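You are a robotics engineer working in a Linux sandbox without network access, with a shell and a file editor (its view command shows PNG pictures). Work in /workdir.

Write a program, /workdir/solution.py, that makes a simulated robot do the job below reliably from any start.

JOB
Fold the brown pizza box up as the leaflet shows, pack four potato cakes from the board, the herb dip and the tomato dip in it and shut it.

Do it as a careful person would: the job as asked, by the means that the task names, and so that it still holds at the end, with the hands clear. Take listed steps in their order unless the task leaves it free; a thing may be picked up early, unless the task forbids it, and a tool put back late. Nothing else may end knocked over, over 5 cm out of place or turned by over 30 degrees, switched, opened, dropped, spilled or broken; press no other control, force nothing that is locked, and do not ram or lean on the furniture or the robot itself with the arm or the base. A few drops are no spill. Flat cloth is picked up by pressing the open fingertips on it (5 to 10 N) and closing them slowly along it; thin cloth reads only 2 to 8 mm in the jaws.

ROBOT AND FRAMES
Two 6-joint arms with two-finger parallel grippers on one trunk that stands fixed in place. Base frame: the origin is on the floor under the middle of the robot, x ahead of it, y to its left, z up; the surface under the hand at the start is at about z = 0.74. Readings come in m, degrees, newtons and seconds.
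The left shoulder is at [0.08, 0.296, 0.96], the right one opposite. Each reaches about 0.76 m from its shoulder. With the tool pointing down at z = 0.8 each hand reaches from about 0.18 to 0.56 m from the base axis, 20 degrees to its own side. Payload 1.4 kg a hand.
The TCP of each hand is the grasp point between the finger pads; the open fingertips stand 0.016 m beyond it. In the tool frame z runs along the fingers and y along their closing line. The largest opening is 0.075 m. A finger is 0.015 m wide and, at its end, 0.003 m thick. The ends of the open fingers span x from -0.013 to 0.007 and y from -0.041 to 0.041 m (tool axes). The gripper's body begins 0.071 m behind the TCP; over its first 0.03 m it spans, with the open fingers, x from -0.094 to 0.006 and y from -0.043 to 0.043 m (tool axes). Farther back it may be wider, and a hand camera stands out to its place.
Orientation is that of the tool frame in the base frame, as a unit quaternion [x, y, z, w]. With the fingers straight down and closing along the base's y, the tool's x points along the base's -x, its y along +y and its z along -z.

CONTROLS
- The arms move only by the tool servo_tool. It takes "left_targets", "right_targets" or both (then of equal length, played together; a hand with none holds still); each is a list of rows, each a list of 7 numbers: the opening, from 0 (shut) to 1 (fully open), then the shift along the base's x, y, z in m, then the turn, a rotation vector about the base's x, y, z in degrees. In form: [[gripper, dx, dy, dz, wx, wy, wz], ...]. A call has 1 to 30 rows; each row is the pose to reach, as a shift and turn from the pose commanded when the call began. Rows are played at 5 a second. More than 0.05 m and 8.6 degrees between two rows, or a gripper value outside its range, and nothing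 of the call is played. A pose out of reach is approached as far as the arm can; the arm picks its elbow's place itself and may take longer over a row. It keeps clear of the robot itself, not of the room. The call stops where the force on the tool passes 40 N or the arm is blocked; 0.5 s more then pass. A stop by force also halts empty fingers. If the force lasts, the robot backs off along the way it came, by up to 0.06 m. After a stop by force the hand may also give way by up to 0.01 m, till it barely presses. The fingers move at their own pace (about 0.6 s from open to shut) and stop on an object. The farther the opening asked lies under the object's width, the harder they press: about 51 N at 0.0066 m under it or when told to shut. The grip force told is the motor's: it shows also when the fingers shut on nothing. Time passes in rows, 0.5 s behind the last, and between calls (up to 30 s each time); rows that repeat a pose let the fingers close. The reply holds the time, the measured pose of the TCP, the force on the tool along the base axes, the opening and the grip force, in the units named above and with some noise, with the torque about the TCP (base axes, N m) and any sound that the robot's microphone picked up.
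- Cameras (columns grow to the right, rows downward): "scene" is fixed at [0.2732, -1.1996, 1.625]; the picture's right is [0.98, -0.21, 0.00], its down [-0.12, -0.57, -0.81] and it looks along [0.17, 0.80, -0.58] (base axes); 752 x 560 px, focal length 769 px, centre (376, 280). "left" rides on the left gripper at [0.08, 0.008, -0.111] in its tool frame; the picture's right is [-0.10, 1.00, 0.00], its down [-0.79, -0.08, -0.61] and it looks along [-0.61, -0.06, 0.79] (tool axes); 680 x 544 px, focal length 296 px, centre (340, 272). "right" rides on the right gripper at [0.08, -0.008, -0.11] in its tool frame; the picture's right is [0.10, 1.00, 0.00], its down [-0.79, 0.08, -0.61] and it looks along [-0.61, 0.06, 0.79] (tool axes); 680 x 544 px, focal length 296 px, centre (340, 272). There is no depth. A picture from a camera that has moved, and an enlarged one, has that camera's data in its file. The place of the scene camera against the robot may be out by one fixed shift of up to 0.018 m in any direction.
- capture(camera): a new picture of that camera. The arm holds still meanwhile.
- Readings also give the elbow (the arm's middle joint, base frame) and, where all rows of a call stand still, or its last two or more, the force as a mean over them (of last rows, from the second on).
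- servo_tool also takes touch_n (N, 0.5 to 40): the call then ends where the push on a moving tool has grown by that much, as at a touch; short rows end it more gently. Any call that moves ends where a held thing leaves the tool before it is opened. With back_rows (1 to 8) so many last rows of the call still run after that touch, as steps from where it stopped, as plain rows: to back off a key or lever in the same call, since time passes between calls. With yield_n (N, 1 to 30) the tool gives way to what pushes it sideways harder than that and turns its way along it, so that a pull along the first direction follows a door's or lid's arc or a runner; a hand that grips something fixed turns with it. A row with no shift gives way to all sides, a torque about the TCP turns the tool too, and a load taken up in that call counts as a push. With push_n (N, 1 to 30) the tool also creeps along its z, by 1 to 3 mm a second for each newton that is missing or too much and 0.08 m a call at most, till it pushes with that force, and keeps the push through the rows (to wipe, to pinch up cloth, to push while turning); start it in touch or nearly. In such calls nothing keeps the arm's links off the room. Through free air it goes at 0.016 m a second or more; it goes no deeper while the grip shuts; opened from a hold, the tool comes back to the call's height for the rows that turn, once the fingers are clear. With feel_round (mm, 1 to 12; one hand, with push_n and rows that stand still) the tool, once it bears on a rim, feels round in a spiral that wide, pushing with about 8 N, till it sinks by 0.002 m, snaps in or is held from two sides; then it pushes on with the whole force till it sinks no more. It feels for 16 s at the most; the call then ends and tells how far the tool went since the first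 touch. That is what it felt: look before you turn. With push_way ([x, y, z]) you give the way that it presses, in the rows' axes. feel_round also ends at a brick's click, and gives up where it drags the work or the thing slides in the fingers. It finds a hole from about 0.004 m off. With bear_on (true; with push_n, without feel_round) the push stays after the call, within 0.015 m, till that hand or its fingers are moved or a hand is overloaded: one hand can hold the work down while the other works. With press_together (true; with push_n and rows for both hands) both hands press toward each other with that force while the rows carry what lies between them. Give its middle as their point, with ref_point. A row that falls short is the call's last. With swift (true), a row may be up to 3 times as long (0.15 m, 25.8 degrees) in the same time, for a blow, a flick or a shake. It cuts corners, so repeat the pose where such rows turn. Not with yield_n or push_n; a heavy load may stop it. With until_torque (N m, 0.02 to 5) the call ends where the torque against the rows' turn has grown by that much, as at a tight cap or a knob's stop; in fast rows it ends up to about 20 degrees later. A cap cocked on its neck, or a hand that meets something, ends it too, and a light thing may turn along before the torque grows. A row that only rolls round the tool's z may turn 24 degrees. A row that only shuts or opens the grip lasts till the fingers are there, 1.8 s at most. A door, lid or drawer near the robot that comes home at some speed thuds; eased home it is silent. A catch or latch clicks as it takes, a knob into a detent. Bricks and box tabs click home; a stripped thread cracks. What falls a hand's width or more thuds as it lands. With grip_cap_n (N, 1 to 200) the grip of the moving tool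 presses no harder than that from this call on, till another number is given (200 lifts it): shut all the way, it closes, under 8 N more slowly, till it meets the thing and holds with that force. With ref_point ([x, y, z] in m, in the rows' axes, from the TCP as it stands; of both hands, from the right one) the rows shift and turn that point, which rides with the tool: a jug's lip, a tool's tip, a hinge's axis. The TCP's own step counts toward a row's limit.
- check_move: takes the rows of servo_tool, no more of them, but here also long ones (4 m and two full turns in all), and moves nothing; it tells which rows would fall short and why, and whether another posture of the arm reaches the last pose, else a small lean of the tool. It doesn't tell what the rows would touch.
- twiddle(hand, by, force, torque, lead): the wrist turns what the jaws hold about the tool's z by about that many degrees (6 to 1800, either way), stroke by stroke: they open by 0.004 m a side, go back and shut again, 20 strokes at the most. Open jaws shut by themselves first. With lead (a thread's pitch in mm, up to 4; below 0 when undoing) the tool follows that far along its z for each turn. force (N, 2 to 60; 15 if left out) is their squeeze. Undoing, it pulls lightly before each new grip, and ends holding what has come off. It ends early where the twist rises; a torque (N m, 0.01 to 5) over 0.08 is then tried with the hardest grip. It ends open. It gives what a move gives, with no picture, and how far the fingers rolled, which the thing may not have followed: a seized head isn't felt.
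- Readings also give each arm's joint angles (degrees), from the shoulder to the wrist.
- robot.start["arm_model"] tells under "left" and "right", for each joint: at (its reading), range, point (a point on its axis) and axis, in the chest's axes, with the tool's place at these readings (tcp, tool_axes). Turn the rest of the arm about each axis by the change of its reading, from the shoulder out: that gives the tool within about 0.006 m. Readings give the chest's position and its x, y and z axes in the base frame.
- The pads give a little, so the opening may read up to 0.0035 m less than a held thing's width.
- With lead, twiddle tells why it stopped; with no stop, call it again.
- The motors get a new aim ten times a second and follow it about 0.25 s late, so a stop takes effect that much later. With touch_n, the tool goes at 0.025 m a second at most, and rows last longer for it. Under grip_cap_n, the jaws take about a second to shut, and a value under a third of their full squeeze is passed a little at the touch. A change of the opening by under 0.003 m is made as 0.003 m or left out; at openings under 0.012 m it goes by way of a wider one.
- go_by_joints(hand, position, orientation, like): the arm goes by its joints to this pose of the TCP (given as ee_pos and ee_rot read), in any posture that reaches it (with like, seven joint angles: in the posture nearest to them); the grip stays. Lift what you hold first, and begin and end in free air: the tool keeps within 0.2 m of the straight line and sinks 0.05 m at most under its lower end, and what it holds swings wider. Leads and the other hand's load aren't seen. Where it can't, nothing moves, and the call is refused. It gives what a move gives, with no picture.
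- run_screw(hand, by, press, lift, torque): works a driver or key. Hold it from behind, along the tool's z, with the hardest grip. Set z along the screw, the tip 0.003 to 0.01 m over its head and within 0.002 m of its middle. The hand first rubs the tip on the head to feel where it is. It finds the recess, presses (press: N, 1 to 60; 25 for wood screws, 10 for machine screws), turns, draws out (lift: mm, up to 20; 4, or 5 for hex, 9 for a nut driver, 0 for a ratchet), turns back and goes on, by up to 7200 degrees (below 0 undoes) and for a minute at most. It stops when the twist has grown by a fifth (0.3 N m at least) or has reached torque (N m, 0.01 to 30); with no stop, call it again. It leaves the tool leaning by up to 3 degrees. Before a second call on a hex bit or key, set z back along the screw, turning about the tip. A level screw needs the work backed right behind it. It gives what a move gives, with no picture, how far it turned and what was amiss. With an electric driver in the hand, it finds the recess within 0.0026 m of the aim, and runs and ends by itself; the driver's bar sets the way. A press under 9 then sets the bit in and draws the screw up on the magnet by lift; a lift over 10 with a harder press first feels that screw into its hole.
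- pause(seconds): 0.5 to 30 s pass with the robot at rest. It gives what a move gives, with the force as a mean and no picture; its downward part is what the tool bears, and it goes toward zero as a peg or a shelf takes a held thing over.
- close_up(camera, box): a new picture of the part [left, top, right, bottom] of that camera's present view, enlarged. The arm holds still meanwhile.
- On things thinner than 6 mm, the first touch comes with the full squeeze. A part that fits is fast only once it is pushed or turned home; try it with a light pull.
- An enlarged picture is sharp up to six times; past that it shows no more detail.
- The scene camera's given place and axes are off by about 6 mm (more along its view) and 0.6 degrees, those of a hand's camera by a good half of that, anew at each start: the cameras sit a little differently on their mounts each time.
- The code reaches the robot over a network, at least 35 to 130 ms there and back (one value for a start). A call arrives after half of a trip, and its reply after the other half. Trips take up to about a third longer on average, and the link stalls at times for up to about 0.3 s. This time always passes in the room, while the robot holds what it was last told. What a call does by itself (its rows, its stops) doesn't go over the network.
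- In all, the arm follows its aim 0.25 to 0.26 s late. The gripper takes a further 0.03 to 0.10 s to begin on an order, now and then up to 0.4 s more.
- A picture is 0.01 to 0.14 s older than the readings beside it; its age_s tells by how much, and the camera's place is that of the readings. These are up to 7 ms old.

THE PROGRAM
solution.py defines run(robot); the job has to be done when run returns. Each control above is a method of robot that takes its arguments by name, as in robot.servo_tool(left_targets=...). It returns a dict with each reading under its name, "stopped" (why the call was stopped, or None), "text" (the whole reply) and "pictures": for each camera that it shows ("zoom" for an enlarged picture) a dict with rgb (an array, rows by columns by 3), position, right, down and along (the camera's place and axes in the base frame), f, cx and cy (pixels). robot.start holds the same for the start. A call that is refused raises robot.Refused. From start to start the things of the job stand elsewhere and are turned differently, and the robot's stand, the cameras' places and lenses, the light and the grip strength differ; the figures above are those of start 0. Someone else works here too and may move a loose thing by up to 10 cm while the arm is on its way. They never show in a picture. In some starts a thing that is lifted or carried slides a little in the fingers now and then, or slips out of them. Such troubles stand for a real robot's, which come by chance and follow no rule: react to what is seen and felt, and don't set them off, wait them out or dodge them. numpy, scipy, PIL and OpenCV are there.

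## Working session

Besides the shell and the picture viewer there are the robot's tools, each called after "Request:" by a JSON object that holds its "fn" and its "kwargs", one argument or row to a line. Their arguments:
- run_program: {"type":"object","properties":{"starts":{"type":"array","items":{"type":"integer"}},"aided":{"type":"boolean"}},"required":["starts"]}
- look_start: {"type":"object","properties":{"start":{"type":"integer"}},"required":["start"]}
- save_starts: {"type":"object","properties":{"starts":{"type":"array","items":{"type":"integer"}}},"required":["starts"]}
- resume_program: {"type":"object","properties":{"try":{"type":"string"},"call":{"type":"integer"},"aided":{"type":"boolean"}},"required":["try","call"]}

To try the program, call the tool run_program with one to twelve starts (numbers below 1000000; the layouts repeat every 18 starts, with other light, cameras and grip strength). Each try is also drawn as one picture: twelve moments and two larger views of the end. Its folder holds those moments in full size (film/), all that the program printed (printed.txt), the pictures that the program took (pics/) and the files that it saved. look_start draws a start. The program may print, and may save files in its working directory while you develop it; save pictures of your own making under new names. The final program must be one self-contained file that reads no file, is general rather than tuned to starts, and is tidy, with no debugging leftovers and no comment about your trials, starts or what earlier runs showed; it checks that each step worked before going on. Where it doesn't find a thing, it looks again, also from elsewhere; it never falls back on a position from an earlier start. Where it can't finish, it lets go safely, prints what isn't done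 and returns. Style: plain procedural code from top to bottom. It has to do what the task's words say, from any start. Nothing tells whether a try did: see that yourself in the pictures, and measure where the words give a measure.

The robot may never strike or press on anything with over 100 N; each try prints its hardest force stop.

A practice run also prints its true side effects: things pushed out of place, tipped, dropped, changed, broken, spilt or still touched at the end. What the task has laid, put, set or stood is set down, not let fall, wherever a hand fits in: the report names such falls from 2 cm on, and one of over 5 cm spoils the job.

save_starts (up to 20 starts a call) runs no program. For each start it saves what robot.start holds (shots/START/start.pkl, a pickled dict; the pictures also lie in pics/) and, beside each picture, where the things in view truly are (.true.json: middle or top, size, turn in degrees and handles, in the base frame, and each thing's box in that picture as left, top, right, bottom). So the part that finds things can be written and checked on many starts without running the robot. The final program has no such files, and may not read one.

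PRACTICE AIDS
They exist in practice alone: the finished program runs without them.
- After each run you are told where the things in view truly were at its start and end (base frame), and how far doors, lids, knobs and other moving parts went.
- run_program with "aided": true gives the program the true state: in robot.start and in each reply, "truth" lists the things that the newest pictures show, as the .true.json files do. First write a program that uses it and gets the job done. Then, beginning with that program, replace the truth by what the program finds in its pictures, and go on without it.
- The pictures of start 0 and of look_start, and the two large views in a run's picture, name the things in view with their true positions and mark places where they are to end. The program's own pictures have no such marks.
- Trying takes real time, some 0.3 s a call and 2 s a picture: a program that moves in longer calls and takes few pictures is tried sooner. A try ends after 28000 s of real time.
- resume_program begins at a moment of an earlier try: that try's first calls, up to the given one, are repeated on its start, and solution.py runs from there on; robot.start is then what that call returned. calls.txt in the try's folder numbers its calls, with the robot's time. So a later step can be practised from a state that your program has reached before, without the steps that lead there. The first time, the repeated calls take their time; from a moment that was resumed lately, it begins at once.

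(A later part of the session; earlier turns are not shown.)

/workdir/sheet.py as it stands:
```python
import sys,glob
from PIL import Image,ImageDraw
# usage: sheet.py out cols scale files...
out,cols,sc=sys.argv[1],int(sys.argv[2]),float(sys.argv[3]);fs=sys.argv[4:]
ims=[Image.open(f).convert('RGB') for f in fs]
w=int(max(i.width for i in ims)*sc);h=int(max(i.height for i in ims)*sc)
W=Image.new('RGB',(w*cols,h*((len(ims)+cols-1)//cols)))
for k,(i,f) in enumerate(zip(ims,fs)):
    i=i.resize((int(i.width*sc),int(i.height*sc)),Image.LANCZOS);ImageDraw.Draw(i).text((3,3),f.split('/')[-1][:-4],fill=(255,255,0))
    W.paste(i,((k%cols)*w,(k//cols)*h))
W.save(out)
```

```bash
cd /workdir && cat pack.py && cat main.py
```

```text
# ---------------------------------------------------------------- packing

BOARD, FLOOR = TABLE + .008, TABLE + .003
ORDERED = {'cake': 4, 'herb dip': 1, 'tomato dip': 1}
# The jaws are never asked to shut farther than this, which bounds the squeeze.
GRIP = {'cake': .0395, 'herb dip': .0425, 'tomato dip': .0425}
# Places in the box, filled from the back to the front.
SLOTS = [(x, y) for y in (.056, .002, -.052) for x in (-.032, .04)]


def packing_place():
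    """Where the box is clear of the board and of the table's edge, with all of its floor in the left hand's reach."""
    for x in np.arange(.39, .325, -.01):
        aside = [(f.at[1], max(0, abs(f.at[0] - x) - .1)) for f in W.food]
        y = min([-.085] + [food - .103 - np.sqrt(.068 ** 2 - gap ** 2) for food, gap in aside if gap < .068])
        if radius('left', np.array([x + .032, y - .056, 0])) < .585 or x < W.edge + .06:
            break
    return x, y


def in_box(point):
    return W.box.B.T @ (point - W.box.c)


def is_inside(point):
    return abs(in_box(point)[:2]).max() < .095


def food_in(view, least_steep=.6):
    return [f for floor in (BOARD, FLOOR) for f in find_food(view, floor, least_steep) if is_inside(f.at) == (floor == FLOOR)]


def slot_of(item):
    return next((slot for slot in SLOTS if np.linalg.norm(in_box(item.at)[:2] - slot) < .016), None)


def take_stock():
    """Look for the food in the box and round it, from more places as long as some is missing."""
    found, put_in = [], [Bag(kind=f.kind, at=f.at, worth=0) for f in W.food if is_inside(f.at)]
    stations = [(on_box(0, -.09), -90), (on_box(.1, -.02), 0), ((.3, .16), 0), ((.46, .26), -90), ((.42, .3), 0), ((.45, .03), 0), ((.25, .3), -90), ((.3, .05), 45), ((.45, .15), 45)]
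    for k, (over, facing) in enumerate(stations):
        found += food_in(look_down('left', np.r_[over[:2], TABLE], rot(UP, facing)[:, 0]))
        W.food = [f for kind, count in ORDERED.items() for f in [f for f in merge_food(found + put_in) if f.kind == kind][:count]]
        if k and sum(f.worth > 0 for f in W.food) == len(SLOTS):
            break
    print('stock', k, *[f'{f.kind[0]}{sq((in_box(f.at)[:2] * 1000).round().astype(int))}:{f.worth*100:.0f}' for f in W.food]);save()  #DEV
    if len(W.food) < len(SLOTS):
        raise Failed('some of the food is not found')


def slant_for(point):
    """How far the left hand has to lean outward to reach the point with its elbow still well bent; a stretched arm is unsteady."""
    return np.clip((radius('left', point) - .464 + .14 * (point[2] - TABLE)) / .0042, 12, 46)


def over(point, height, bearing, slant, **more):
    """The left hand above the point, pointing towards the bearing with its camera side down."""
    point = point + UP * height
    return way(point, posture(bearing, max(slant, slant_for(point)), bearing), **more)


def holds(item):
    return W.arm['left'].g == GRIP[item.kind] / .075 and gripping('left') and width('left') < .056


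def ways_in(item):
    """How clear of its neighbours the open fingers get round the item, and from which bearing; the clearest first."""
    def gap(bearing):
        goal, across = over(item.at, .007, bearing, 0), rot(UP, bearing)[:, 1] * .039
        if room('left', goal.at, goal.R) < 1:
            return -1
        return min(.039, *(np.linalg.norm((f.at - item.at - side * across)[:2]) for f in W.food if f is not item for side in (-1, 1))) - .025

    straight = heading(item.at - W.arm['left'].foot)
    return sorted(((gap(straight + d), straight + d) for d in (0, 15, -15, 30, -30, 45, -45, 60, -60, 75, -75)), key=lambda option: -option[0])


def free_bearing(item, slant):
    """The clearest bearing for taking the item at which the arm keeps off the robot's body, with room to spare."""
    for gap, bearing in ways_in(item):
        goal = over(item.at - unit(item.at * [1, 1, 0]) * .015, 0, bearing, slant)
        print('  try', round(gap * 1000), round(bearing), round(slant), item.at[:2]) if LOUD[0] else 0  #DEV
        if gap > -1 and room('left', goal.at, goal.R) > 1 and allowed('left', travel_rows('left', goal.at, goal.R, 1)):
            return bearing
    raise Hitch(f'the {item.kind} cannot be reached')


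def pick(item, bearing, slant):
    """Look at the item from above and from close by, and take it gently."""
    opening = .064 if is_inside(item.at) else .075
    ahead = rot(UP, bearing)[:, 0]
    for height, within, doubt in ((.1, .04, 0), (.04, .016, np.interp(slant, (20, 32), (0, 1)))):
        goal = over(item.at, height, bearing, slant, g=opening / .075)
        if height > .05:
            travel('left', goal.at, goal.R, goal.g)
        else:
            move('left', goal, way(n=2))
        view = develop(take_view('left'))
        seen_here = [f for f in food_in(view, .3) if f.kind == item.kind and np.linalg.norm((f.at - item.at)[:2]) < within]
        food_seen(view, item, seen_here)  #DEV
        if not seen_here:
            raise Hitch(f'the {item.kind} is not where it was')
        item.at = seen_here[0].at - doubt * ahead * ((seen_here[0].at - item.at) @ ahead)  # a flat view misjudges distance
    if not is_inside(item.at) and cv2.pointPolygonTest(W.board, item.at[:2].tolist(), True) < -.035:
        item.at[2] = FLOOR
    move('left', over(item.at, .04, bearing, slant), over(item.at, .025, bearing, slant, step=.012), way(n=2))
    e1 = rot(UP, bearing).T @ (fingertip('left') - item.at - UP * .025) * 1000  #DEV
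    trim('left')
    move('left', over(item.at, .007, bearing, slant, step=.009), way(n=2), way(g=GRIP[item.kind] / .075, n=9), grip_cap_n=3.5)
    trim('left', 0)
    e2 = rot(UP, bearing).T @ (fingertip('left') - item.at - UP * .007) * 1000  #DEV
    print(f"g{item.kind[0]}{width('left')*1000:.1f}/{W.reply['left_finger_force']}", *[f's{slant:.0f}', e1.round(), e2.round()] * LOUD[0])  #DEV
    if not holds(item):
        raise Hitch(f'the {item.kind} is not in the fingers')


def set_down(point, bearing, slant, beyond=0):
    """Lower the held item, at first so far beyond the point and then a little short of it, slide it there and let it go."""
    entry, short = (point + rot(UP, bearing)[:, 0] * d for d in (beyond, -.007))
    move('left', over(entry, .08, bearing, slant), over(entry, .044, bearing, slant, step=.012), over(short, .04, bearing, slant, step=.01),
         over(short, .013, bearing, slant, step=.012), way(n=1), holding=True)
    rp('short', 'left')  #DEV
    move('left', over(point, .008, bearing, slant, n=3), way(n=2), holding=True)
    rp('down', 'left')  #DEV
    move('left', way(g=(width('left') + .011) / .075, n=4), over(point, .1, bearing, slant, step=.018), way(g=1, n=3))


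def transfer(item, slot):
    target, place_bearing = on_box(*slot, FLOOR - TABLE), heading(W.box.B[:, 1]) + 18
    pick_slant = max(slant_for(item.at), slant_for(target))
    pick_bearing = place_bearing if is_inside(item.at) else free_bearing(item, pick_slant)
    tipping, beyond = (16, .014) if slot in SLOTS[-2:] else (8, 0)  # the front row has to get past the front wall's rim
    place_slant = max(slant_for(target), pick_slant - tipping)
    pick(item, pick_bearing, pick_slant)
    try:
        move('left', over(item.at, .08, pick_bearing, pick_slant, step=.018), over(target, .08, place_bearing, place_slant), way(n=2), holding=True)
        found = fit_box([develop(take_view('left'))], W.box, (), .008, 0)
        seen(found, ())  #DEV
        if found.share < .55 or np.linalg.norm(found.box.c - W.box.c) > .012:
            raise Hitch('the box has been moved')
        set_down(target, place_bearing, place_slant, beyond)
    except Hitch:
        if holds(item):
            rise('left', .085)
            set_down(item.at, pick_bearing, pick_slant)
        raise
    item.at = target
    view = develop(take_view('left'))
    placed = [f for f in food_in(view) if f.kind == item.kind and slot_of(f) == slot]
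    food_seen(view, item, placed)  #DEV
    if not placed:
        raise Hitch(f'the {item.kind} is not in its place')
    item.at = placed[0].at


def pack():
    (x, y), fresh, hitches = W.packing_place, False, 0
    for attempt in range(20):
        if not fresh:
            observe(0, ['lid'], 'left')
            if np.linalg.norm(W.box.c[:2] - (x, y)) > .02 or abs(wrap(W.box.yaw - 181)) > 6:
                place_box(x, y, .1, .008)
                park('right')
            take_stock()
        loose = [f for f in W.food if slot_of(f) is None]
        if not loose and not fresh:
            return
        if loose:
            slot = next(s for s in SLOTS if s not in map(slot_of, W.food))
            loose.sort(key=lambda f: -1 if is_inside(f.at) else radius('left', f.at) - 30 * ways_in(f)[0][0])
        fresh = bool(loose) and try_to(transfer, loose[0 if is_inside(loose[0].at) else hitches // 2 % len(loose)], slot)
        hitches = 0 if fresh else hitches + 1
    raise Failed('the food cannot be packed')


# ---------------------------------------------------------------- the job

def clear_of_food(y, distance):
    """This y for the box's middle, or one that keeps it so far from all the food."""
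    return min([y] + [f.at[1] - distance for f in W.food])


def fold_sides():
    """Stand the sides up. The inner wall is given a slight lift first, for the fingers to get under it later."""
    y = clear_of_food(-.28, .305)
    raise_flap('inner wall', y, 22, 18)
    for name in ('near side', 'far side'):
        raise_flap(name, y, 80.5, 74)


def fold_ears():
    for name in ('far front ear', 'far back ear', 'near front ear', 'near back ear'):
        fold_ear(name, clear_of_food(-.28, .305))


def fold_front():
    x = max(.39, W.edge + .06)
    raise_front(x, clear_of_food(-.28, .305))
    latch_front(x, clear_of_food(-.2, .22))


def fold_lid():
    """Turn the wings and the flap in while the table still backs the lid, then raise the back wall."""
    y = clear_of_food(-.09, .178)
    for name, goal, least in (('near wing', 89, 85), ('far wing', 89, 85), ('flap', 44, 40)):
        raise_flap(name, y, goal, least)
    mark('wings')  #DEV
    raise_lid(*W.packing_place)


def look_round():
    survey()
    gauge();print('edge',round(W.edge,3))  #DEV
    take_stock()
    W.board = cv2.convexHull(np.float32([f.at[:2] for f in W.food]))
    W.packing_place = packing_place()


STEPS = [('finding the box and the food', look_round), ('folding the sides up', fold_sides), ('folding the ears in', fold_ears),
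         ('folding the front wall', fold_front), ('folding the lid', fold_lid), ('packing', pack), ('shutting the box', shut_lid)]


def run(robot):
    set_up(robot)
    done = 0
    done = begin(robot)  #DEV
    try:
        for name, step in STEPS[done:]:
            for attempt in range(3):
                if try_to(step):
                    break
                if done:
                    observe(-.1, (), 'left')
            else:
                raise Failed('the arms are hindered')
            done += 1
            W.done = done;mark(name)  #DEV
        print('The box is folded, packed and shut.')
    except (Failed, robot.Refused) as reason:
        say('FAILED', reason)  #DEV
        print(f'Not done: {", ".join(name for name, step in STEPS[done:])} ({reason}).')
    let_go()
    for h in HANDS:
        try_to(park, h)
```

```bash
cd /workdir && cat core.py
```

```text
import re
from contextlib import suppress
import numpy as np
import cv2
from types import SimpleNamespace as Bag
from scipy.ndimage import map_coordinates
from scipy.optimize import least_squares
from scipy.spatial.transform import Rotation as Rot

HANDS = ('left', 'right')
UP = np.array([0, 0, 1.])
USED = [0, 1, 3, 4, 5, 6]
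FRICTION = np.array([.35, 1.2, .9, .75, .75, .75])
STIFFNESS = np.radians([80, 80, 80, 10, 10, 10])
SAG = np.array([0, 0, 0, 5.7, 6.9, 0])
DROOP = np.array([0, 0, 0, 4.3, 3.1, 3.1])
TABLE = .74
W = Bag()


class Failed(Exception):
    """The job cannot be finished."""


class Hitch(Failed):
    """A move was refused or cut short; the step may be tried again."""


def unit(v):
    v = np.asarray(v, float)
    return v / np.linalg.norm(v)


def heading(v):
    return np.degrees(np.arctan2(v[1], v[0]))


def wrap(angle):
    return (angle + 180) % 360 - 180


def rot(axis, deg):
    x, y, z = unit(axis)
    K = np.array([[0, -z, y], [z, 0, -x], [-y, x, 0]])
    return np.eye(3) + np.sin(np.radians(deg)) * K + (1 - np.cos(np.radians(deg))) * K @ K


def rotvec(R):
    return Rot.from_matrix(R).as_rotvec()


def lean(towards, deg):
    return unit(towards) * np.sin(np.radians(deg)) - UP * np.cos(np.radians(deg))


def tool(z, y):
    z = unit(z)
    y = unit(y - z * (y @ z))
    return np.column_stack([np.cross(y, z), y, z])


def tip(opening=0, finger=0, back=0):
    return np.array([0, finger * opening * .0375, .016 - back])


def weight_levers(p, R, axes, points):
    return (axes * np.cross(p + R @ [-.04, 0, -.09] - points, -UP)).sum(1)


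def forward(model, q, droop=True):
    """Tool position and axes, joint axes and points on them, at these joint readings."""
    if droop and model.droop.any():
        q = q + model.droop * weight_levers(*forward(model, q, False))
    R, t, axes, points = np.eye(3), np.zeros(3), [], []
    for axis, point, angle in zip(model.axes, model.points, q - model.zero):
        axes.append(R @ axis)
        points.append(R @ point + t)
        Q = rot(axis, angle)
        t, R = t + R @ (point - Q @ point), R @ Q
    return R @ model.tcp + t, R @ model.tool, np.array(axes), np.array(points)


def inverse(model, p, R, q, steps=40, slack=0):
    for _ in range(steps):
        p0, R0, axes, points = forward(model, q)
        e = np.r_[p - p0, .2 * rotvec(R @ R0.T)]
        if np.abs(e).max() < 2e-5:
            break
        J = np.vstack([np.cross(axes, p0 - points).T, .2 * axes.T])
        dq = np.degrees(np.linalg.solve(J.T @ J + 1e-5 * np.eye(6), J.T @ e))
        q = np.clip(q + dq * min(1, 25 / np.abs(dq).max()), model.limits[:, 0] - slack, model.limits[:, 1] + slack)
    return q, np.linalg.norm(e)


def corrected(model, errors):
    """The arm as it truly is, given the errors of its six joints' zeros and the shift and tilt of its foot."""
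    Q, foot = Rot.from_rotvec([*errors[9:11], 0]).as_matrix(), np.r_[model.points[0, :2], TABLE]
    points = (np.vstack([model.points, model.tcp]) - foot) @ Q.T + foot + errors[6:9]
    return Bag(zero=model.zero - errors[:6], axes=model.axes @ Q.T, points=points[:6], tcp=points[6], tool=Q @ model.tool, limits=model.limits, droop=DROOP)


def read_pose(h):
    return np.array(W.reply[h + '_ee_pos']), Rot.from_quat(W.reply[h + '_ee_rot']).as_matrix()


def read_joints(h):
    return inverse(W.arm[h].told, *read_pose(h), np.array(W.reply[h + '_joint angles'])[USED], slack=10)[0]


def true_pose(h):
    return forward(W.arm[h].true, read_joints(h))[:2]


def fingertip(h, finger=0):
    p, R = true_pose(h)
    return p + R @ tip(width(h) / .075, finger)


def width(h):
    return W.reply[h + '_gripper_width']


def force(h):
    return np.array(W.reply[h + '_wrist_force'])


def gripping(h):
    """Whether something keeps the fingers from the opening that was asked for."""
    return W.reply[h + '_finger_force'] > 2.5 or width(h) > W.arm[h].g * .075 + .0015


def adopt(h):
    """Plan on from where the arm really is."""
    a = W.arm[h]
    a.q, a.slip, a.trim, a.push = read_joints(h), np.zeros(6), np.zeros(6), np.zeros(3)
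    a.p, a.R = true_pose(h)


def regain(h):
    """After a stop the commanded pose is only roughly known; in free air, command a known one."""
    a = W.arm[h]
    if a.lost:
        joints, a.lost = list(W.reply[h + '_joint angles']), False
        with suppress(W.robot.Refused):
            W.reply = W.robot.go_by_joints(hand=h, position=a.sent[0].tolist(), orientation=Rot.from_matrix(a.sent[1]).as_quat().tolist(), like=joints)


def set_up(robot):
    W.robot, W.reply, W.arm, W.food, W.clicks, W.latched = robot, robot.start, {}, [], 0, False
    for h in HANDS:
        m, chest = robot.start['arm_model'][h], np.array([0, 0, .96])
        told = Bag(zero=np.array(m['at'])[USED], points=np.array(m['point'])[USED] + chest, axes=np.array([unit(m['axis'][j]) for j in USED]),
                   limits=np.array(m['range'])[USED], tcp=np.array(m['tcp']) + chest, tool=Rot.from_matrix(np.array(m['tool_axes']).T).as_matrix(), droop=np.zeros(6))
        W.arm[h] = Bag(told=told, true=told, foot=told.points[0], mount=np.zeros(6), g=min(1, width(h) / .075), sent=read_pose(h), lost=False)
        adopt(h)
        (p, R), (camera_p, camera_R) = read_pose(h), picture_pose(robot.start['pictures'][h])
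        W.arm[h].camera_p, W.arm[h].camera_R = R.T @ (camera_p - p), R.T @ camera_R


def way(at=None, R=None, g=None, push=None, lever=0, ref=None, n=1, step=.025, turn=5):
    return Bag(at=at, R=R, g=g, push=push, lever=lever, ref=tip() if ref is None else ref, n=n, step=step, turn=turn)


def between(p0, R0, p1, R1, n):
    w = rotvec(R1 @ R0.T)
    return [(p0 + (p1 - p0) * k / n, Rot.from_rotvec(w * k / n).as_matrix() @ R0) for k in range(1, n + 1)]


def row_count(p0, R0, p1, R1, step, turn):
    return int(np.ceil(max(np.linalg.norm(p1 - p0) / step, np.degrees(np.linalg.norm(rotvec(R1 @ R0.T))) / turn, 1e-9)))


def plan(h, ways):
    a = W.arm[h]
    p, R, g, push, q, rows = a.p, a.R, a.g, a.push, a.q, []
    for w in ways:
        start = p + R @ w.ref
        goal, R1 = start if w.at is None else np.asarray(w.at, float), R if w.R is None else w.R
        push1 = push if w.push is None else np.asarray(w.push, float)
        g = g if w.g is None else w.g
        n = max(w.n, row_count(start, R, goal, R1, w.step, w.turn))
        for k, (point, Rk) in enumerate(between(start, R, goal, R1, n), 1):
            p = point - Rk @ w.ref
            q, miss = inverse(a.true, p, Rk, q)
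            rows.append(Bag(p=p, R=Rk, q=q, g=g, push=push + (push1 - push) * k / n, point=point + w.lever, miss=miss))
        R, push = R1, push1
    return rows


def command(h, row):
    a = W.arm[h]
    a.slip = np.clip(a.slip + (row.q - a.q) / (.08 + .08 * np.linalg.norm(row.push)), -1, 1)
    a.q, a.p, a.R, a.g, a.push = row.q, row.p, row.R, row.g, row.push
    p, R, axes, points = forward(a.true, row.q, False)
    load = (axes * np.cross(row.point - points, row.push)).sum(1) / STIFFNESS
    sag = SAG * weight_levers(p, R, axes, points) + [0, .1, .1, 0, 0, 0]
    return forward(a.told, np.clip(row.q + a.trim + a.slip * FRICTION - sag + load, a.told.limits[:, 0] + .2, a.told.limits[:, 1] - .2))[:2]


def play(plans, holding=False, **options):
    """Send the planned rows, once the robot has confirmed that it can follow them."""
    last, rows, origin = {h: W.arm[h].sent for h in plans}, {h: [] for h in plans}, []
    for k in range(max(map(len, plans.values()))):
        goals = {h: command(h, v[min(k, len(v) - 1)]) for h, v in plans.items()}
        parts = max(row_count(*last[h], *goals[h], .048, 8.3) for h in plans)
        for h in plans:
            rows[h] += [(*pose, W.arm[h].g) for pose in between(*last[h], *goals[h], parts)]
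        origin += [k] * parts
        last = goals
    stretched(plans)  #DEV
    done = 0
    while done < len(origin):
        targets = {h: np.array([[g, *(p - W.arm[h].sent[0]), *np.degrees(rotvec(R @ W.arm[h].sent[1].T))] for p, R, g in v[done:done + 30]])
                   for h, v in rows.items()}
        count = min(np.argmax(np.r_[np.linalg.norm(t[:, 4:], axis=1), 180] > 150) for t in targets.values())
        targets = {h + '_targets': t[:count].tolist() for h, t in targets.items()}
        verdict = W.robot.check_move(**targets)['text']
        if 'short' in verdict:
            for h in plans:
                adopt(h)
            raise Hitch(verdict)
        W.reply = W.robot.servo_tool(**targets, **options)
        for h, v in rows.items():
            W.arm[h].sent = v[done + count - 1][:2]
        W.clicks += 'click' in W.reply['text']
        trace()  #DEV
        fell_short = 'out of reach' in W.reply['text'] and not re.search(r': row 1 \(.*posture; short by 0.0 m', W.reply['text'])
        if W.reply['stopped'] or fell_short:
            for h in HANDS:
                adopt(h)
                W.arm[h].sent, W.arm[h].lost = read_pose(h), True
            row = re.search(r'stopped in row (\d+).*left the tool', W.reply['text'])
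            if row and (not holding or all(map(gripping, plans))):
                k = origin[min(done + int(row[1]), len(origin) - 1)]
                return play({h: v[min(k, len(v) - 1):] for h, v in plans.items()}, holding, **options)
            raise Hitch(W.reply['stopped'] or 'a move fell short')
        done += count


def allowed(h, rows):
    """Whether the robot would follow these planned rows; nothing moves."""
    a, kept = W.arm[h], dict(vars(W.arm[h]))
    poses = [command(h, row) for row in rows][::-(len(rows) // 30 + 1)][::-1]
    vars(a).update(kept)
    targets = [[rows[-1].g, *(p - a.sent[0]), *np.degrees(rotvec(R @ a.sent[1].T))] for p, R in poses]
    return max(r.miss for r in rows) < .002 and 'short' not in W.robot.check_move(**{h + '_targets': targets})['text']


def go(left=None, right=None, **options):
    plans = {h: plan(h, w if isinstance(w, list) else [w]) for h, w in zip(HANDS, (left, right)) if w is not None}
    for h, v in plans.items():
        if max(r.miss for r in v) > .006:
            raise Hitch(f'a move is out of the {h} hand\'s reach')
    play(plans, **options)


def move(h, *ways, **options):
    go(**{h: list(ways)}, **options)


def trim(h, gain=1):
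    """Lean the command against whatever keeps the arm off its planned pose; a gain of 0 takes that back."""
    a, q = W.arm[h], read_joints(h)
    a.trim, a.q = a.trim + gain * (a.q - q) if gain else np.zeros(6), q


def solve(h, point, R, ref=None):
    """Joint angles that put the tool's point ref at point, and how far they miss."""
    p = point - R @ (tip() if ref is None else ref)
    a = W.arm[h]
    bearing, sense = heading(p - .17 * R[:, 2] - a.foot), np.sign(a.told.axes[0, 2])
    roll = heading(tool(R[:, 2], rot(UP, bearing)[:, 1]).T @ R[:, 0])
    return inverse(a.true, p, R, np.array([sense * bearing, 35, 100, 25, 90, sense * np.clip(roll, -115, 115)]))


def easier(h, point, R):
    """R or R rolled by half a turn, whichever leaves the wrist more room."""
    options = [R, R @ np.diag([-1., -1, 1])]
    cost = [miss * 1e4 + abs(q[5]) for q, miss in (solve(h, point, o) for o in options)]
    return options[int(np.argmin(cost))]


def room(h, point, R, ref=None):
    """Degrees left to the nearest joint limit at this pose; negative where it is out of reach."""
    q, miss = solve(h, point, R, ref)
    limits = W.arm[h].told.limits
    return -miss * 500 if miss > .0005 else min((q - limits[:, 0]).min(), (limits[:, 1] - q).min())


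def travel_rows(h, point, R, g=None, ref=None):
    a = W.arm[h]
    goal, miss = solve(h, point, R, ref)
    if miss > .002:
        raise Hitch(f'the {h} hand cannot reach {np.round(point, 3)}')
    start = a.q
    n = int(np.abs(goal - start).max() / 6) + 1
    rows = []
    for k in range(1, n + 1):
        q = start + (goal - start) * k / n
        p, Rk = forward(a.true, q)[:2]
        rows.append(Bag(p=p, R=Rk, q=q, g=a.g if g is None else g, push=np.zeros(3), point=p, miss=0))
    return rows + rows[-1:] * 2


def travel(h, point, R, g=None, ref=None):
    regain(h)
    play({h: travel_rows(h, point, R, g, ref)})
```

```bash
cd /workdir && ls runs/130_start46 | head -100; awk '/MARK packing|MARK folding the lid/{f=1} f' runs/130_start46/log.txt | cut -c1-260 | head -150
```

```text
calls.txt
film
film.png
food1074.jpg
food1077.jpg
food1091.jpg
food1095.jpg
food1098.jpg
food1112.jpg
food1116.jpg
food1119.jpg
food1133.jpg
food1137.jpg
food1140.jpg
food1154.jpg
food1158.jpg
food1161.jpg
food1194.jpg
food1197.jpg
food1211.jpg
fv1074.pkl
fv1077.pkl
fv1091.pkl
fv1095.pkl
fv1098.pkl
fv1112.pkl
fv1116.pkl
fv1119.pkl
fv1133.pkl
fv1137.pkl
fv1140.pkl
fv1154.pkl
fv1158.pkl
fv1161.pkl
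fv1194.pkl
fv1197.pkl
fv1211.pkl
log.txt
pics
printed.txt
see1002.jpg
see1018.jpg
see1050.jpg
see1058.jpg
see1084.jpg
see109.jpg
see1105.jpg
see1126.jpg
see1147.jpg
see1178.jpg
see1204.jpg
see1217.jpg
see125.jpg
see1263.jpg
see141.jpg
see157.jpg
see171.jpg
see189.jpg
see207.jpg
see225.jpg
see239.jpg
see263.jpg
see277.jpg
see301.jpg
see317.jpg
see341.jpg
see357.jpg
see375.jpg
see393.jpg
see409.jpg
see427.jpg
see443.jpg
see461.jpg
see479.jpg
see495.jpg
see511.jpg
see527.jpg
see543.jpg
see557.jpg
see573.jpg
see587.jpg
see631.jpg
see647.jpg
see684.jpg
see726.jpg
see740.jpg
see756.jpg
see772.jpg
see788.jpg
see804.jpg
see826.jpg
see840.jpg
see856.jpg
see872.jpg
see888.jpg
see902.jpg
see918.jpg
see940.jpg
see95.jpg
see954.jpg
MARK folding the lid 1052 1629
1635 see1058 @325,-159,181 d-1,0,-0.1 303/368 l=-2 bw=32 | 
stock 3 c-123,-357:94 c-59,-297:90 c-184,-297:87 c-120,-237:80 h-55,-174:78 t4,-236:79
gt44.8/7.0
1673 see1084 @324,-158,181 d-2,0,0.0 104/108 | 
gc43.4/3.1
1702 see1105 @325,-160,181 d-1,-1,-0.2 61/63 | 
gc42.3/4.0
1732 see1126 @325,-158,181 d-1,0,-0.3 104/107 | 
gh44.5/6.8
1759 see1147 @325,-151,181 d-1,8,-0.2 59/59 | 
gc43.4/3.4
1786 EXTRA ['stopped in row 16 (left hand): the held thing left the tool; the commanded pose is now the measured one']
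HITCH transfer stopped in row 16 (left hand): the held thing left the tool; the commanded pose is now the measured one
  elbow risel 40
1797 see1178 @326,-157,181 d0,1,-0.1 298/369 l=0 bw=31 | 
stock 3 c-184,-296:87 c37,57:79 c-29,-47:73 c-32,4:72 h36,3:87 t-34,58:68
gc43.7/3.3
1835 see1204 @325,-159,180 d-1,0,-0.6 126/148 | 
1852 see1217 @327,-156,181 d0,2,-0.0 287/357 l=1 bw=30 | 
stock 1 c40,-47:91 c38,58:79 c-29,-46:73 c-31,5:71 h37,4:87 t-34,59:67
MARK packing 1223 1862
1893 EXTRA ['stopped in row 5 (left hand): the held thing left the tool; the commanded pose is now the measured one']
1896 EXTRA ['stopped in row 5 (left hand): the held thing left the tool; the commanded pose is now the measured one']
1919 see1263 @335,-149,186 d1,0,-0.2 435/520 l=97 bw=82 | bw=88 fw=90 lf=86
MARK shutting the box 1263 1919
The box is folded, packed and shut.
```

```bash
cd /workdir && sed -n '1155,1180p' runs/130_start46/calls.txt | cut -c1-420; cat dev.py
```

```text
1155 1768.8 s check_move
1156 1769.0 s check_move
1157 1771.8 s servo_tool
1158 1772.0 s capture
1159 1772.4 s check_move
1160 1774.2 s servo_tool
1161 1774.3 s capture
1162 1774.8 s check_move
1163 1776.4 s servo_tool
1164 1776.5 s check_move
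1165 1782.0 s servo_tool
1166 1782.2 s check_move
1167 1786.4 s servo_tool
1168 1786.5 s check_move
1169 1788.0 s servo_tool
1170 1788.1 s check_move
1171 1789.2 s servo_tool
1172 1790.0 s go_by_joints
1173 1790.2 s check_move
1174 1792.7 s servo_tool
1175 1792.9 s capture
1176 1793.1 s check_move
1177 1797.3 s servo_tool
1178 1797.5 s capture
1179 1798.3 s check_move
1180 1802.5 s servo_tool
np.set_printoptions(precision=3,suppress=True,linewidth=200)
import pickle,os,builtins
def print(*a): builtins.print(*a,file=open('log.txt','a'))
def say(*a): builtins.print(*a);print(*a)
TR={};HIDE=[];LOUD=[0];GAUGE=[np.eye(3),np.zeros(3)];NV=[0]
def trace():
    r=W.reply;note(r)
    extra=[l for l in r['text'].split('\n') if not any(k in l.split(':')[0] for k in('clock','_ee_','_force','mean force','_torque','_width','_joint angles','_elbow','joints allow','chest','stops so far'))]
    if extra: print(f"{r['clock']:.0f} EXTRA",[e[:160] for e in extra])
def note(r):
    for t in r.get('truth') or []: TR[t['name'].replace('brown pizza box ','')]=t
    W.last_truth=r.get('truth') or []
def sq(a): return ','.join(map(str,a))
def short(n): return ''.join(w[0] for w in n.split())
TN=lambda n:{'flap':'lid flap'}.get(n,n.replace('near','right').replace('far','left'))
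def tbox():
    b=TR.get('brown pizza box')
    if not b: return W.box.c,W.box.B
    return GAUGE[0]@[*b['centre'][:2],.74]+GAUGE[1],GAUGE[0]@rot(UP,b['yaw'])
def gauge():
    GAUGE[:]=np.eye(3),np.zeros(3);c,B=tbox();Q=W.box.B@B.T;GAUGE[:]=Q,W.box.c-Q@c
def angles():
    b=TR.get('brown pizza box')
    if not b: return ''
    return (f"TILT{b['tilt']:.0f} " if b['tilt']>1 else '')+' '.join(f"{short(t['name'][16:])}={t['now']:.0f}" for t in sorted(W.last_truth,key=lambda t:t['name']) if abs(t.get('now',0))>2.5 and not any(k in t['name'] for k in HIDE))
def seen(f,worked):
    c,B=tbox();NV[0]=W.robot.n;save()
    print(f"{W.reply['clock']:.0f} see{NV[0]} @{sq((f.box.c[:2]*1000).round().astype(int))},{f.box.yaw:.0f} d{sq(((f.box.c-c)[:2]*1000).round().astype(int))},{heading(B.T@f.box.B[:,0]):.1f} {len(f.hits)}/{len(f.tried)}",*[f"{short(n)}={f.box.angle[n]:.0f}" for n in worked],'|',angles())
    ims=[]
    pickle.dump(([dict(camera=v.camera,rgb=cv2.imencode('.png',v.rgb)[1],free=np.packbits(v.free>.5),p=v.p,R=v.R,f=v.f,centre=v.centre) for v in f.views],f.box,W.gain,c,B,W.last_truth),open(f'vw{NV[0]}.pkl','wb'))
    for v,e in zip(f.views,f.edges):
        im=v.rgb.copy()
        for P in panel_corners(f.box):
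            if ((P-v.p)@v.R[:,2]).min()>.02: cv2.polylines(im,[np.round((project(v,(P[::2]+P[1::2])/2)-.5)*16).astype(np.int32)],True,(0,0,255),1,cv2.LINE_AA,4)
        for u in e.pixel: cv2.circle(im,tuple(np.round((u-.5)*16).astype(int)),20,(255,0,0),-1,cv2.LINE_AA,4)
        ims.append(im)
    cv2.imwrite(f'see{NV[0]}.jpg',np.hstack(ims)[...,::-1])
def zoom(P,size):
    if not hasattr(W,'scene0'): W.scene0=W.robot.capture(camera='scene')['pictures']['scene']
    p=W.scene0;d=np.asarray(P)-p['position'];z=d@p['along'];u,v=p['cx']+p['f']*(d@p['right'])/z,p['cy']+p['f']*(d@p['down'])/z
    w=size/2*p['f']/z;hh=w*560/752;u=np.clip(u,w,752-w);v=np.clip(v,hh,560-hh)
    note(W.robot.close_up(camera='scene',box=[int(u-w),int(v-hh),int(u+w),int(v+hh)]))
def rp(t,h,level=1):
    if level>LOUD[0]: return
    g=width(h)/.075;p,R=true_pose(h);c,B=tbox();f=lambda v:sq((B.T@(p+R@v-c)*1000).round(0).astype(int))
    print(f"{W.reply['clock']:.0f}   {t} {h[0]}",f(tip(g,-1)),f(tip(g,1)),'z',sq((B.T@R[:,2]*100).round(0).astype(int)),f"w{width(h)*1000:.0f} g{W.reply[h+'_finger_force']:.0f}",'F',sq((B.T@force(h)).round(0).astype(int)),'b',sq((B.T@(c-W.box.c)*1000)[:2].round().astype(int)),angles())
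class Spy:
    def __init__(s,r): s.r=r;s.n=0;s.start=r.start;s.Refused=r.Refused
    def __getattr__(s,k):
        def f(**a):
            s.n+=1;r=getattr(s.r,k)(**a)
            if k=='capture': note(r)
            if k!='servo_tool' and 'heard' in r['text']: print('HEARD in',k,s.n,r['text'][r['text'].index('heard'):][:40])
            return r
        return f
def save():
    d={k:v for k,v in vars(W).items() if k not in('robot','scene0')};d['reply']={k:v for k,v in W.reply.items() if k not in('pictures','arm_model')}
    pickle.dump((d,GAUGE,TR,NV,W.robot.n),open(f'st{W.robot.n}.pkl','wb'))
def mark(name):
    save();print('MARK',name,W.robot.n,round(W.reply['clock']));builtins.print(name.split()[-1],W.robot.n,end='; ')
def restore(robot,blob):
    import base64,zlib
    d,g,tr,nv,n=pickle.loads(zlib.decompress(base64.b64decode(blob)));vars(W).update(d);GAUGE[:]=g;TR.update(tr);NV[:]=nv
    for a in W.arm.values(): a.lost=getattr(a,'lost',True)
    W.latched=d.get('latched',W.box.angle['front wall']>82);W.clicks=0;W.robot=robot;robot.n=n;W.reply=d.get('reply',robot.start)
def food_seen(view,item,near):
    c,B=tbox();T=[t for t in W.last_truth if 'cake' in t['name'] or 'dip' in t['name']]
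    P=[GAUGE[0]@[*t['centre'][:2],.74]+GAUGE[1] for t in T]
    f=near[0] if near else item
    e=sq(((f.at-min(P,key=lambda p:np.linalg.norm(p-f.at)))[:2]*1000).round().astype(int)) if P else ''
    if LOUD[0] or not near: print('  food',W.robot.n,item.kind,'box',sq((in_box(f.at)[:2]*1000).round().astype(int)),'err',e,'worth %.2f'%f.worth if near else 'NONE')
    im=view.rgb.copy();im[view.free<.5]//=2
    for g in food_in(view,.4): cv2.circle(im,tuple(project(view,g.at+UP*.02).round().astype(int)),4,(0,0,255),-1)
    cv2.imwrite(f'food{W.robot.n}.jpg',im[...,::-1])
    pickle.dump((dict(camera=view.camera,rgb=cv2.imencode('.png',view.rgb)[1],free=np.packbits(view.free>.5),p=view.p,R=view.R,f=view.f,centre=view.centre),W.box,W.gain),open(f'fv{W.robot.n}.pkl','wb'))
def blob_miss(robot,blob):
    import base64,zlib
    d=pickle.loads(zlib.decompress(base64.b64decode(blob)))[0];r=d['reply']
    if 'left_ee_pos' in robot.start: return sum(np.linalg.norm(np.subtract(r[h+'_ee_pos'],robot.start[h+'_ee_pos'])) for h in HANDS)
    return min(np.linalg.norm(r[h+'_ee_pos']+Rot.from_quat(r[h+'_ee_rot']).as_matrix()@d['arm'][h].camera_p-p['position'])+abs(p['f']-0)*0 for h,p in robot.start['pictures'].items() if h in HANDS)
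def begin(robot):
    if 'BLOB' in globals():
        m=[blob_miss(robot,b) for b in BLOB];print('blob',np.argmin(m),np.round(np.array(m)*1000,1));restore(robot,BLOB[np.argmin(m)])
    else: note(robot.start)
    return getattr(W,'done',0)
_set_up=set_up
def set_up(robot):
    if 'BLOB' not in globals(): _set_up(robot)
import inspect
STR={}
def stretched(plans):
    for h,v in plans.items():
        e=min(r.q[2] for r in v)
        if e<42:
            n=[f.function for f in inspect.stack(0)[2:8] if f.function not in('go','move','travel','reach_over','sweep','play')][0]+h[0]
            if e<STR.get(n,99)-3: STR[n]=e;print('  elbow',n,round(e))
```

```bash
cd /workdir && python sheet.py v/a.png 3 0.7 runs/130_start46/food1154.jpg runs/130_start46/food1158.jpg runs/130_start46/food1161.jpg runs/130_start46/see1178.jpg runs/130_start46/food1211.jpg runs/130_start46/see1217.jpg
```

```text
(no output)
```

View /workdir/v/a.png

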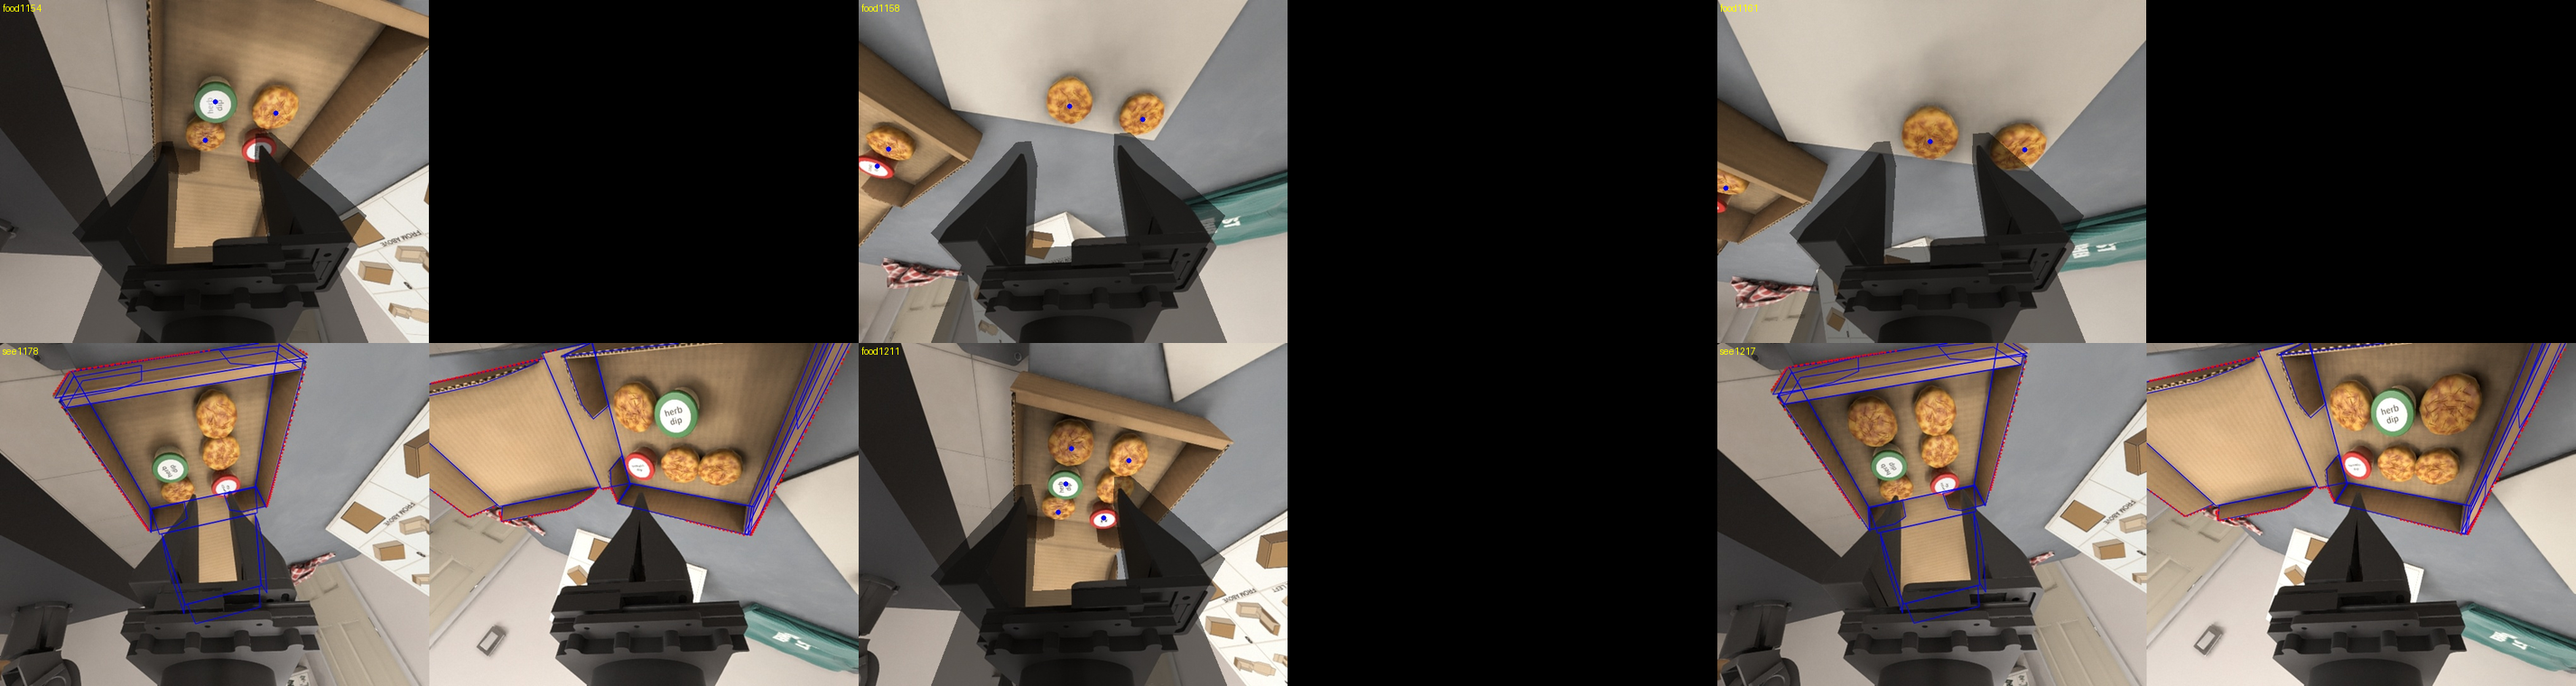

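```bash
cd /workdir && grep -l "HITCH transfer.*left the tool" runs/*/log.txt; for r in $(grep -l "HITCH transfer.*left the tool" runs/*/log.txt); do echo == $r; grep -B3 -A4 "HITCH transfer.*left the tool" $r | cut -c1-200; done; cat runs/130_start46/printed.txt | tail -5; ls runs/130_start46/film runs/130_start46/pics | head -40
```

```text
runs/122_start22/log.txt
runs/122_start25/log.txt
runs/126_start18/log.txt
runs/130_start46/log.txt
== runs/122_start22/log.txt
stock 3 c-193,-243:83 c-106,-252:82 c-100,-165:74 c-187,-158:70 h-10,-172:83 t-34,-222:83
gt44.9/6.4
1534 EXTRA ['stopped in row 7 (left hand): the held thing left the tool; the commanded pose is now the measured one']
HITCH transfer stopped in row 7 (left hand): the held thing left the tool; the commanded pose is now the measured one
1545 see1055 @388,-105,182 d-2,0,0.4 271/335 l=-1 bw=32 | 
stock 3 c-193,-242:84 c-106,-250:82 c-99,-164:74 c-187,-156:70 h-9,-171:83 t-41,-219:73
gh44.6/3.6
1578 see1079 @387,-105,182 d-4,-1,0.3 94/113 | 
== runs/122_start25/log.txt
1679 EXTRA ['stopped in row 15 (left hand): the held thing left the tool; the commanded pose is now the measured one']
gc39.9/4.6
1684 EXTRA ['stopped in row 15 (left hand): the held thing left the tool; the commanded pose is now the measured one']
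HITCH transfer stopped in row 15 (left hand): the held thing left the tool; the commanded pose is now the measured one
1694 see1181 @384,-86,180 d0,1,-0.2 336/379 l=1 bw=30 | 
stock 8 c-150,-371:80 c-230,-337:78 c-198,-258:77 h-34,55:75 t38,58:79
FAILED some of the food is not found
Not done: packing, shutting the box (some of the food is not found).
== runs/126_start18/log.txt
1809 see1226 @390,-85,182 d0,-3,-0.2 56/60 | 
gc43.3/2.7
1833 EXTRA ['stopped in row 8 (left hand): the held thing left the tool; the commanded pose is now the measured one']
HITCH transfer stopped in row 8 (left hand): the held thing left the tool; the commanded pose is now the measured one
1843 see1255 @389,-83,182 d-2,-1,-0.3 332/385 l=-1 bw=32 | 
stock 3 c-83,-323:96 c-165,-291:92 c-62,-244:90 c-136,-210:86 h-37,57:75 t36,56:82
gc42.1/3.6
1875 see1279 @390,-82,182 d-1,0,-0.4 94/99 | 
== runs/130_start46/log.txt
1759 see1147 @325,-151,181 d-1,8,-0.2 59/59 | 
gc43.4/3.4
1786 EXTRA ['stopped in row 16 (left hand): the held thing left the tool; the commanded pose is now the measured one']
HITCH transfer stopped in row 16 (left hand): the held thing left the tool; the commanded pose is now the measured one
  elbow risel 40
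1797 see1178 @326,-157,181 d0,1,-0.1 298/369 l=0 bw=31 | 
stock 3 c-184,-296:87 c37,57:79 c-29,-47:73 c-32,4:72 h36,3:87 t-34,58:68
gc43.7/3.3
food 79; up 461; in 573; wall 726; wings 1002; lid 1052; packing 1223; box 1263; runs/130_start46/film:
00_0s.png
01_46s.png
02_98s.png
03_164s.png
04_270s.png
05_419s.png
06_680s.png
07_847s.png
08_1048s.png
09_1294s.png
10_1595s.png
11_1929s.png

runs/130_start46/pics:
000_left.json
000_left.png
000_right.json
000_right.png
000_scene.json
000_scene.png
006_scene.json
006_scene.png
009_left.json
009_left.png
013_left.json
013_left.png
016_left.json
016_left.png
020_left.json
020_left.png
024_left.json
024_left.png
027_left.json
027_left.png
031_left.json
031_left.png
034_left.json
034_left.png
038_left.json
```

```bash
cd /workdir && cat held.py
```

```text
import pickle,glob,sys,numpy as np
exec(open('offc.py').read());load(0)
for d in sorted(glob.glob('runs/'+sys.argv[1]+'*')):
  o=[];last=None
  for f in sorted(glob.glob(d+'/vw*.pkl'),key=lambda f:int(f.split('vw')[1][:-4])):
    vs,box,g,c,B,truth=pickle.load(open(f,'rb'))
    I=[t for t in truth if 'cake' in t['name'] or 'dip' in t['name']]
    if len(I)==6: last=I
    if len(vs)!=1 or vs[0]['camera']!='left': continue
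    st=pickle.load(open(f.replace('vw','st'),'rb'));vars(W).update(st[0]);G=st[1]
    T=[t for t in I if t['centre'][2]>.79]
    if not T: continue
    p,R=true_pose('left');tp=p+R@tip();P=G[0]@T[0]['centre']+G[1];fw=unit(R[:,2]*[1,1,0])
    o.append(f"{T[0]['name'][:1]} s{np.degrees(np.arccos(-R[2,2])):.0f} f{(P-tp)@fw*1000:.0f} z{(P-tp)[2]*1000:.0f} t{T[0]['tilt']:.0f}")
  print(d[5:],' | '.join(o),'tilts',[t['tilt'] for t in last or []])
```

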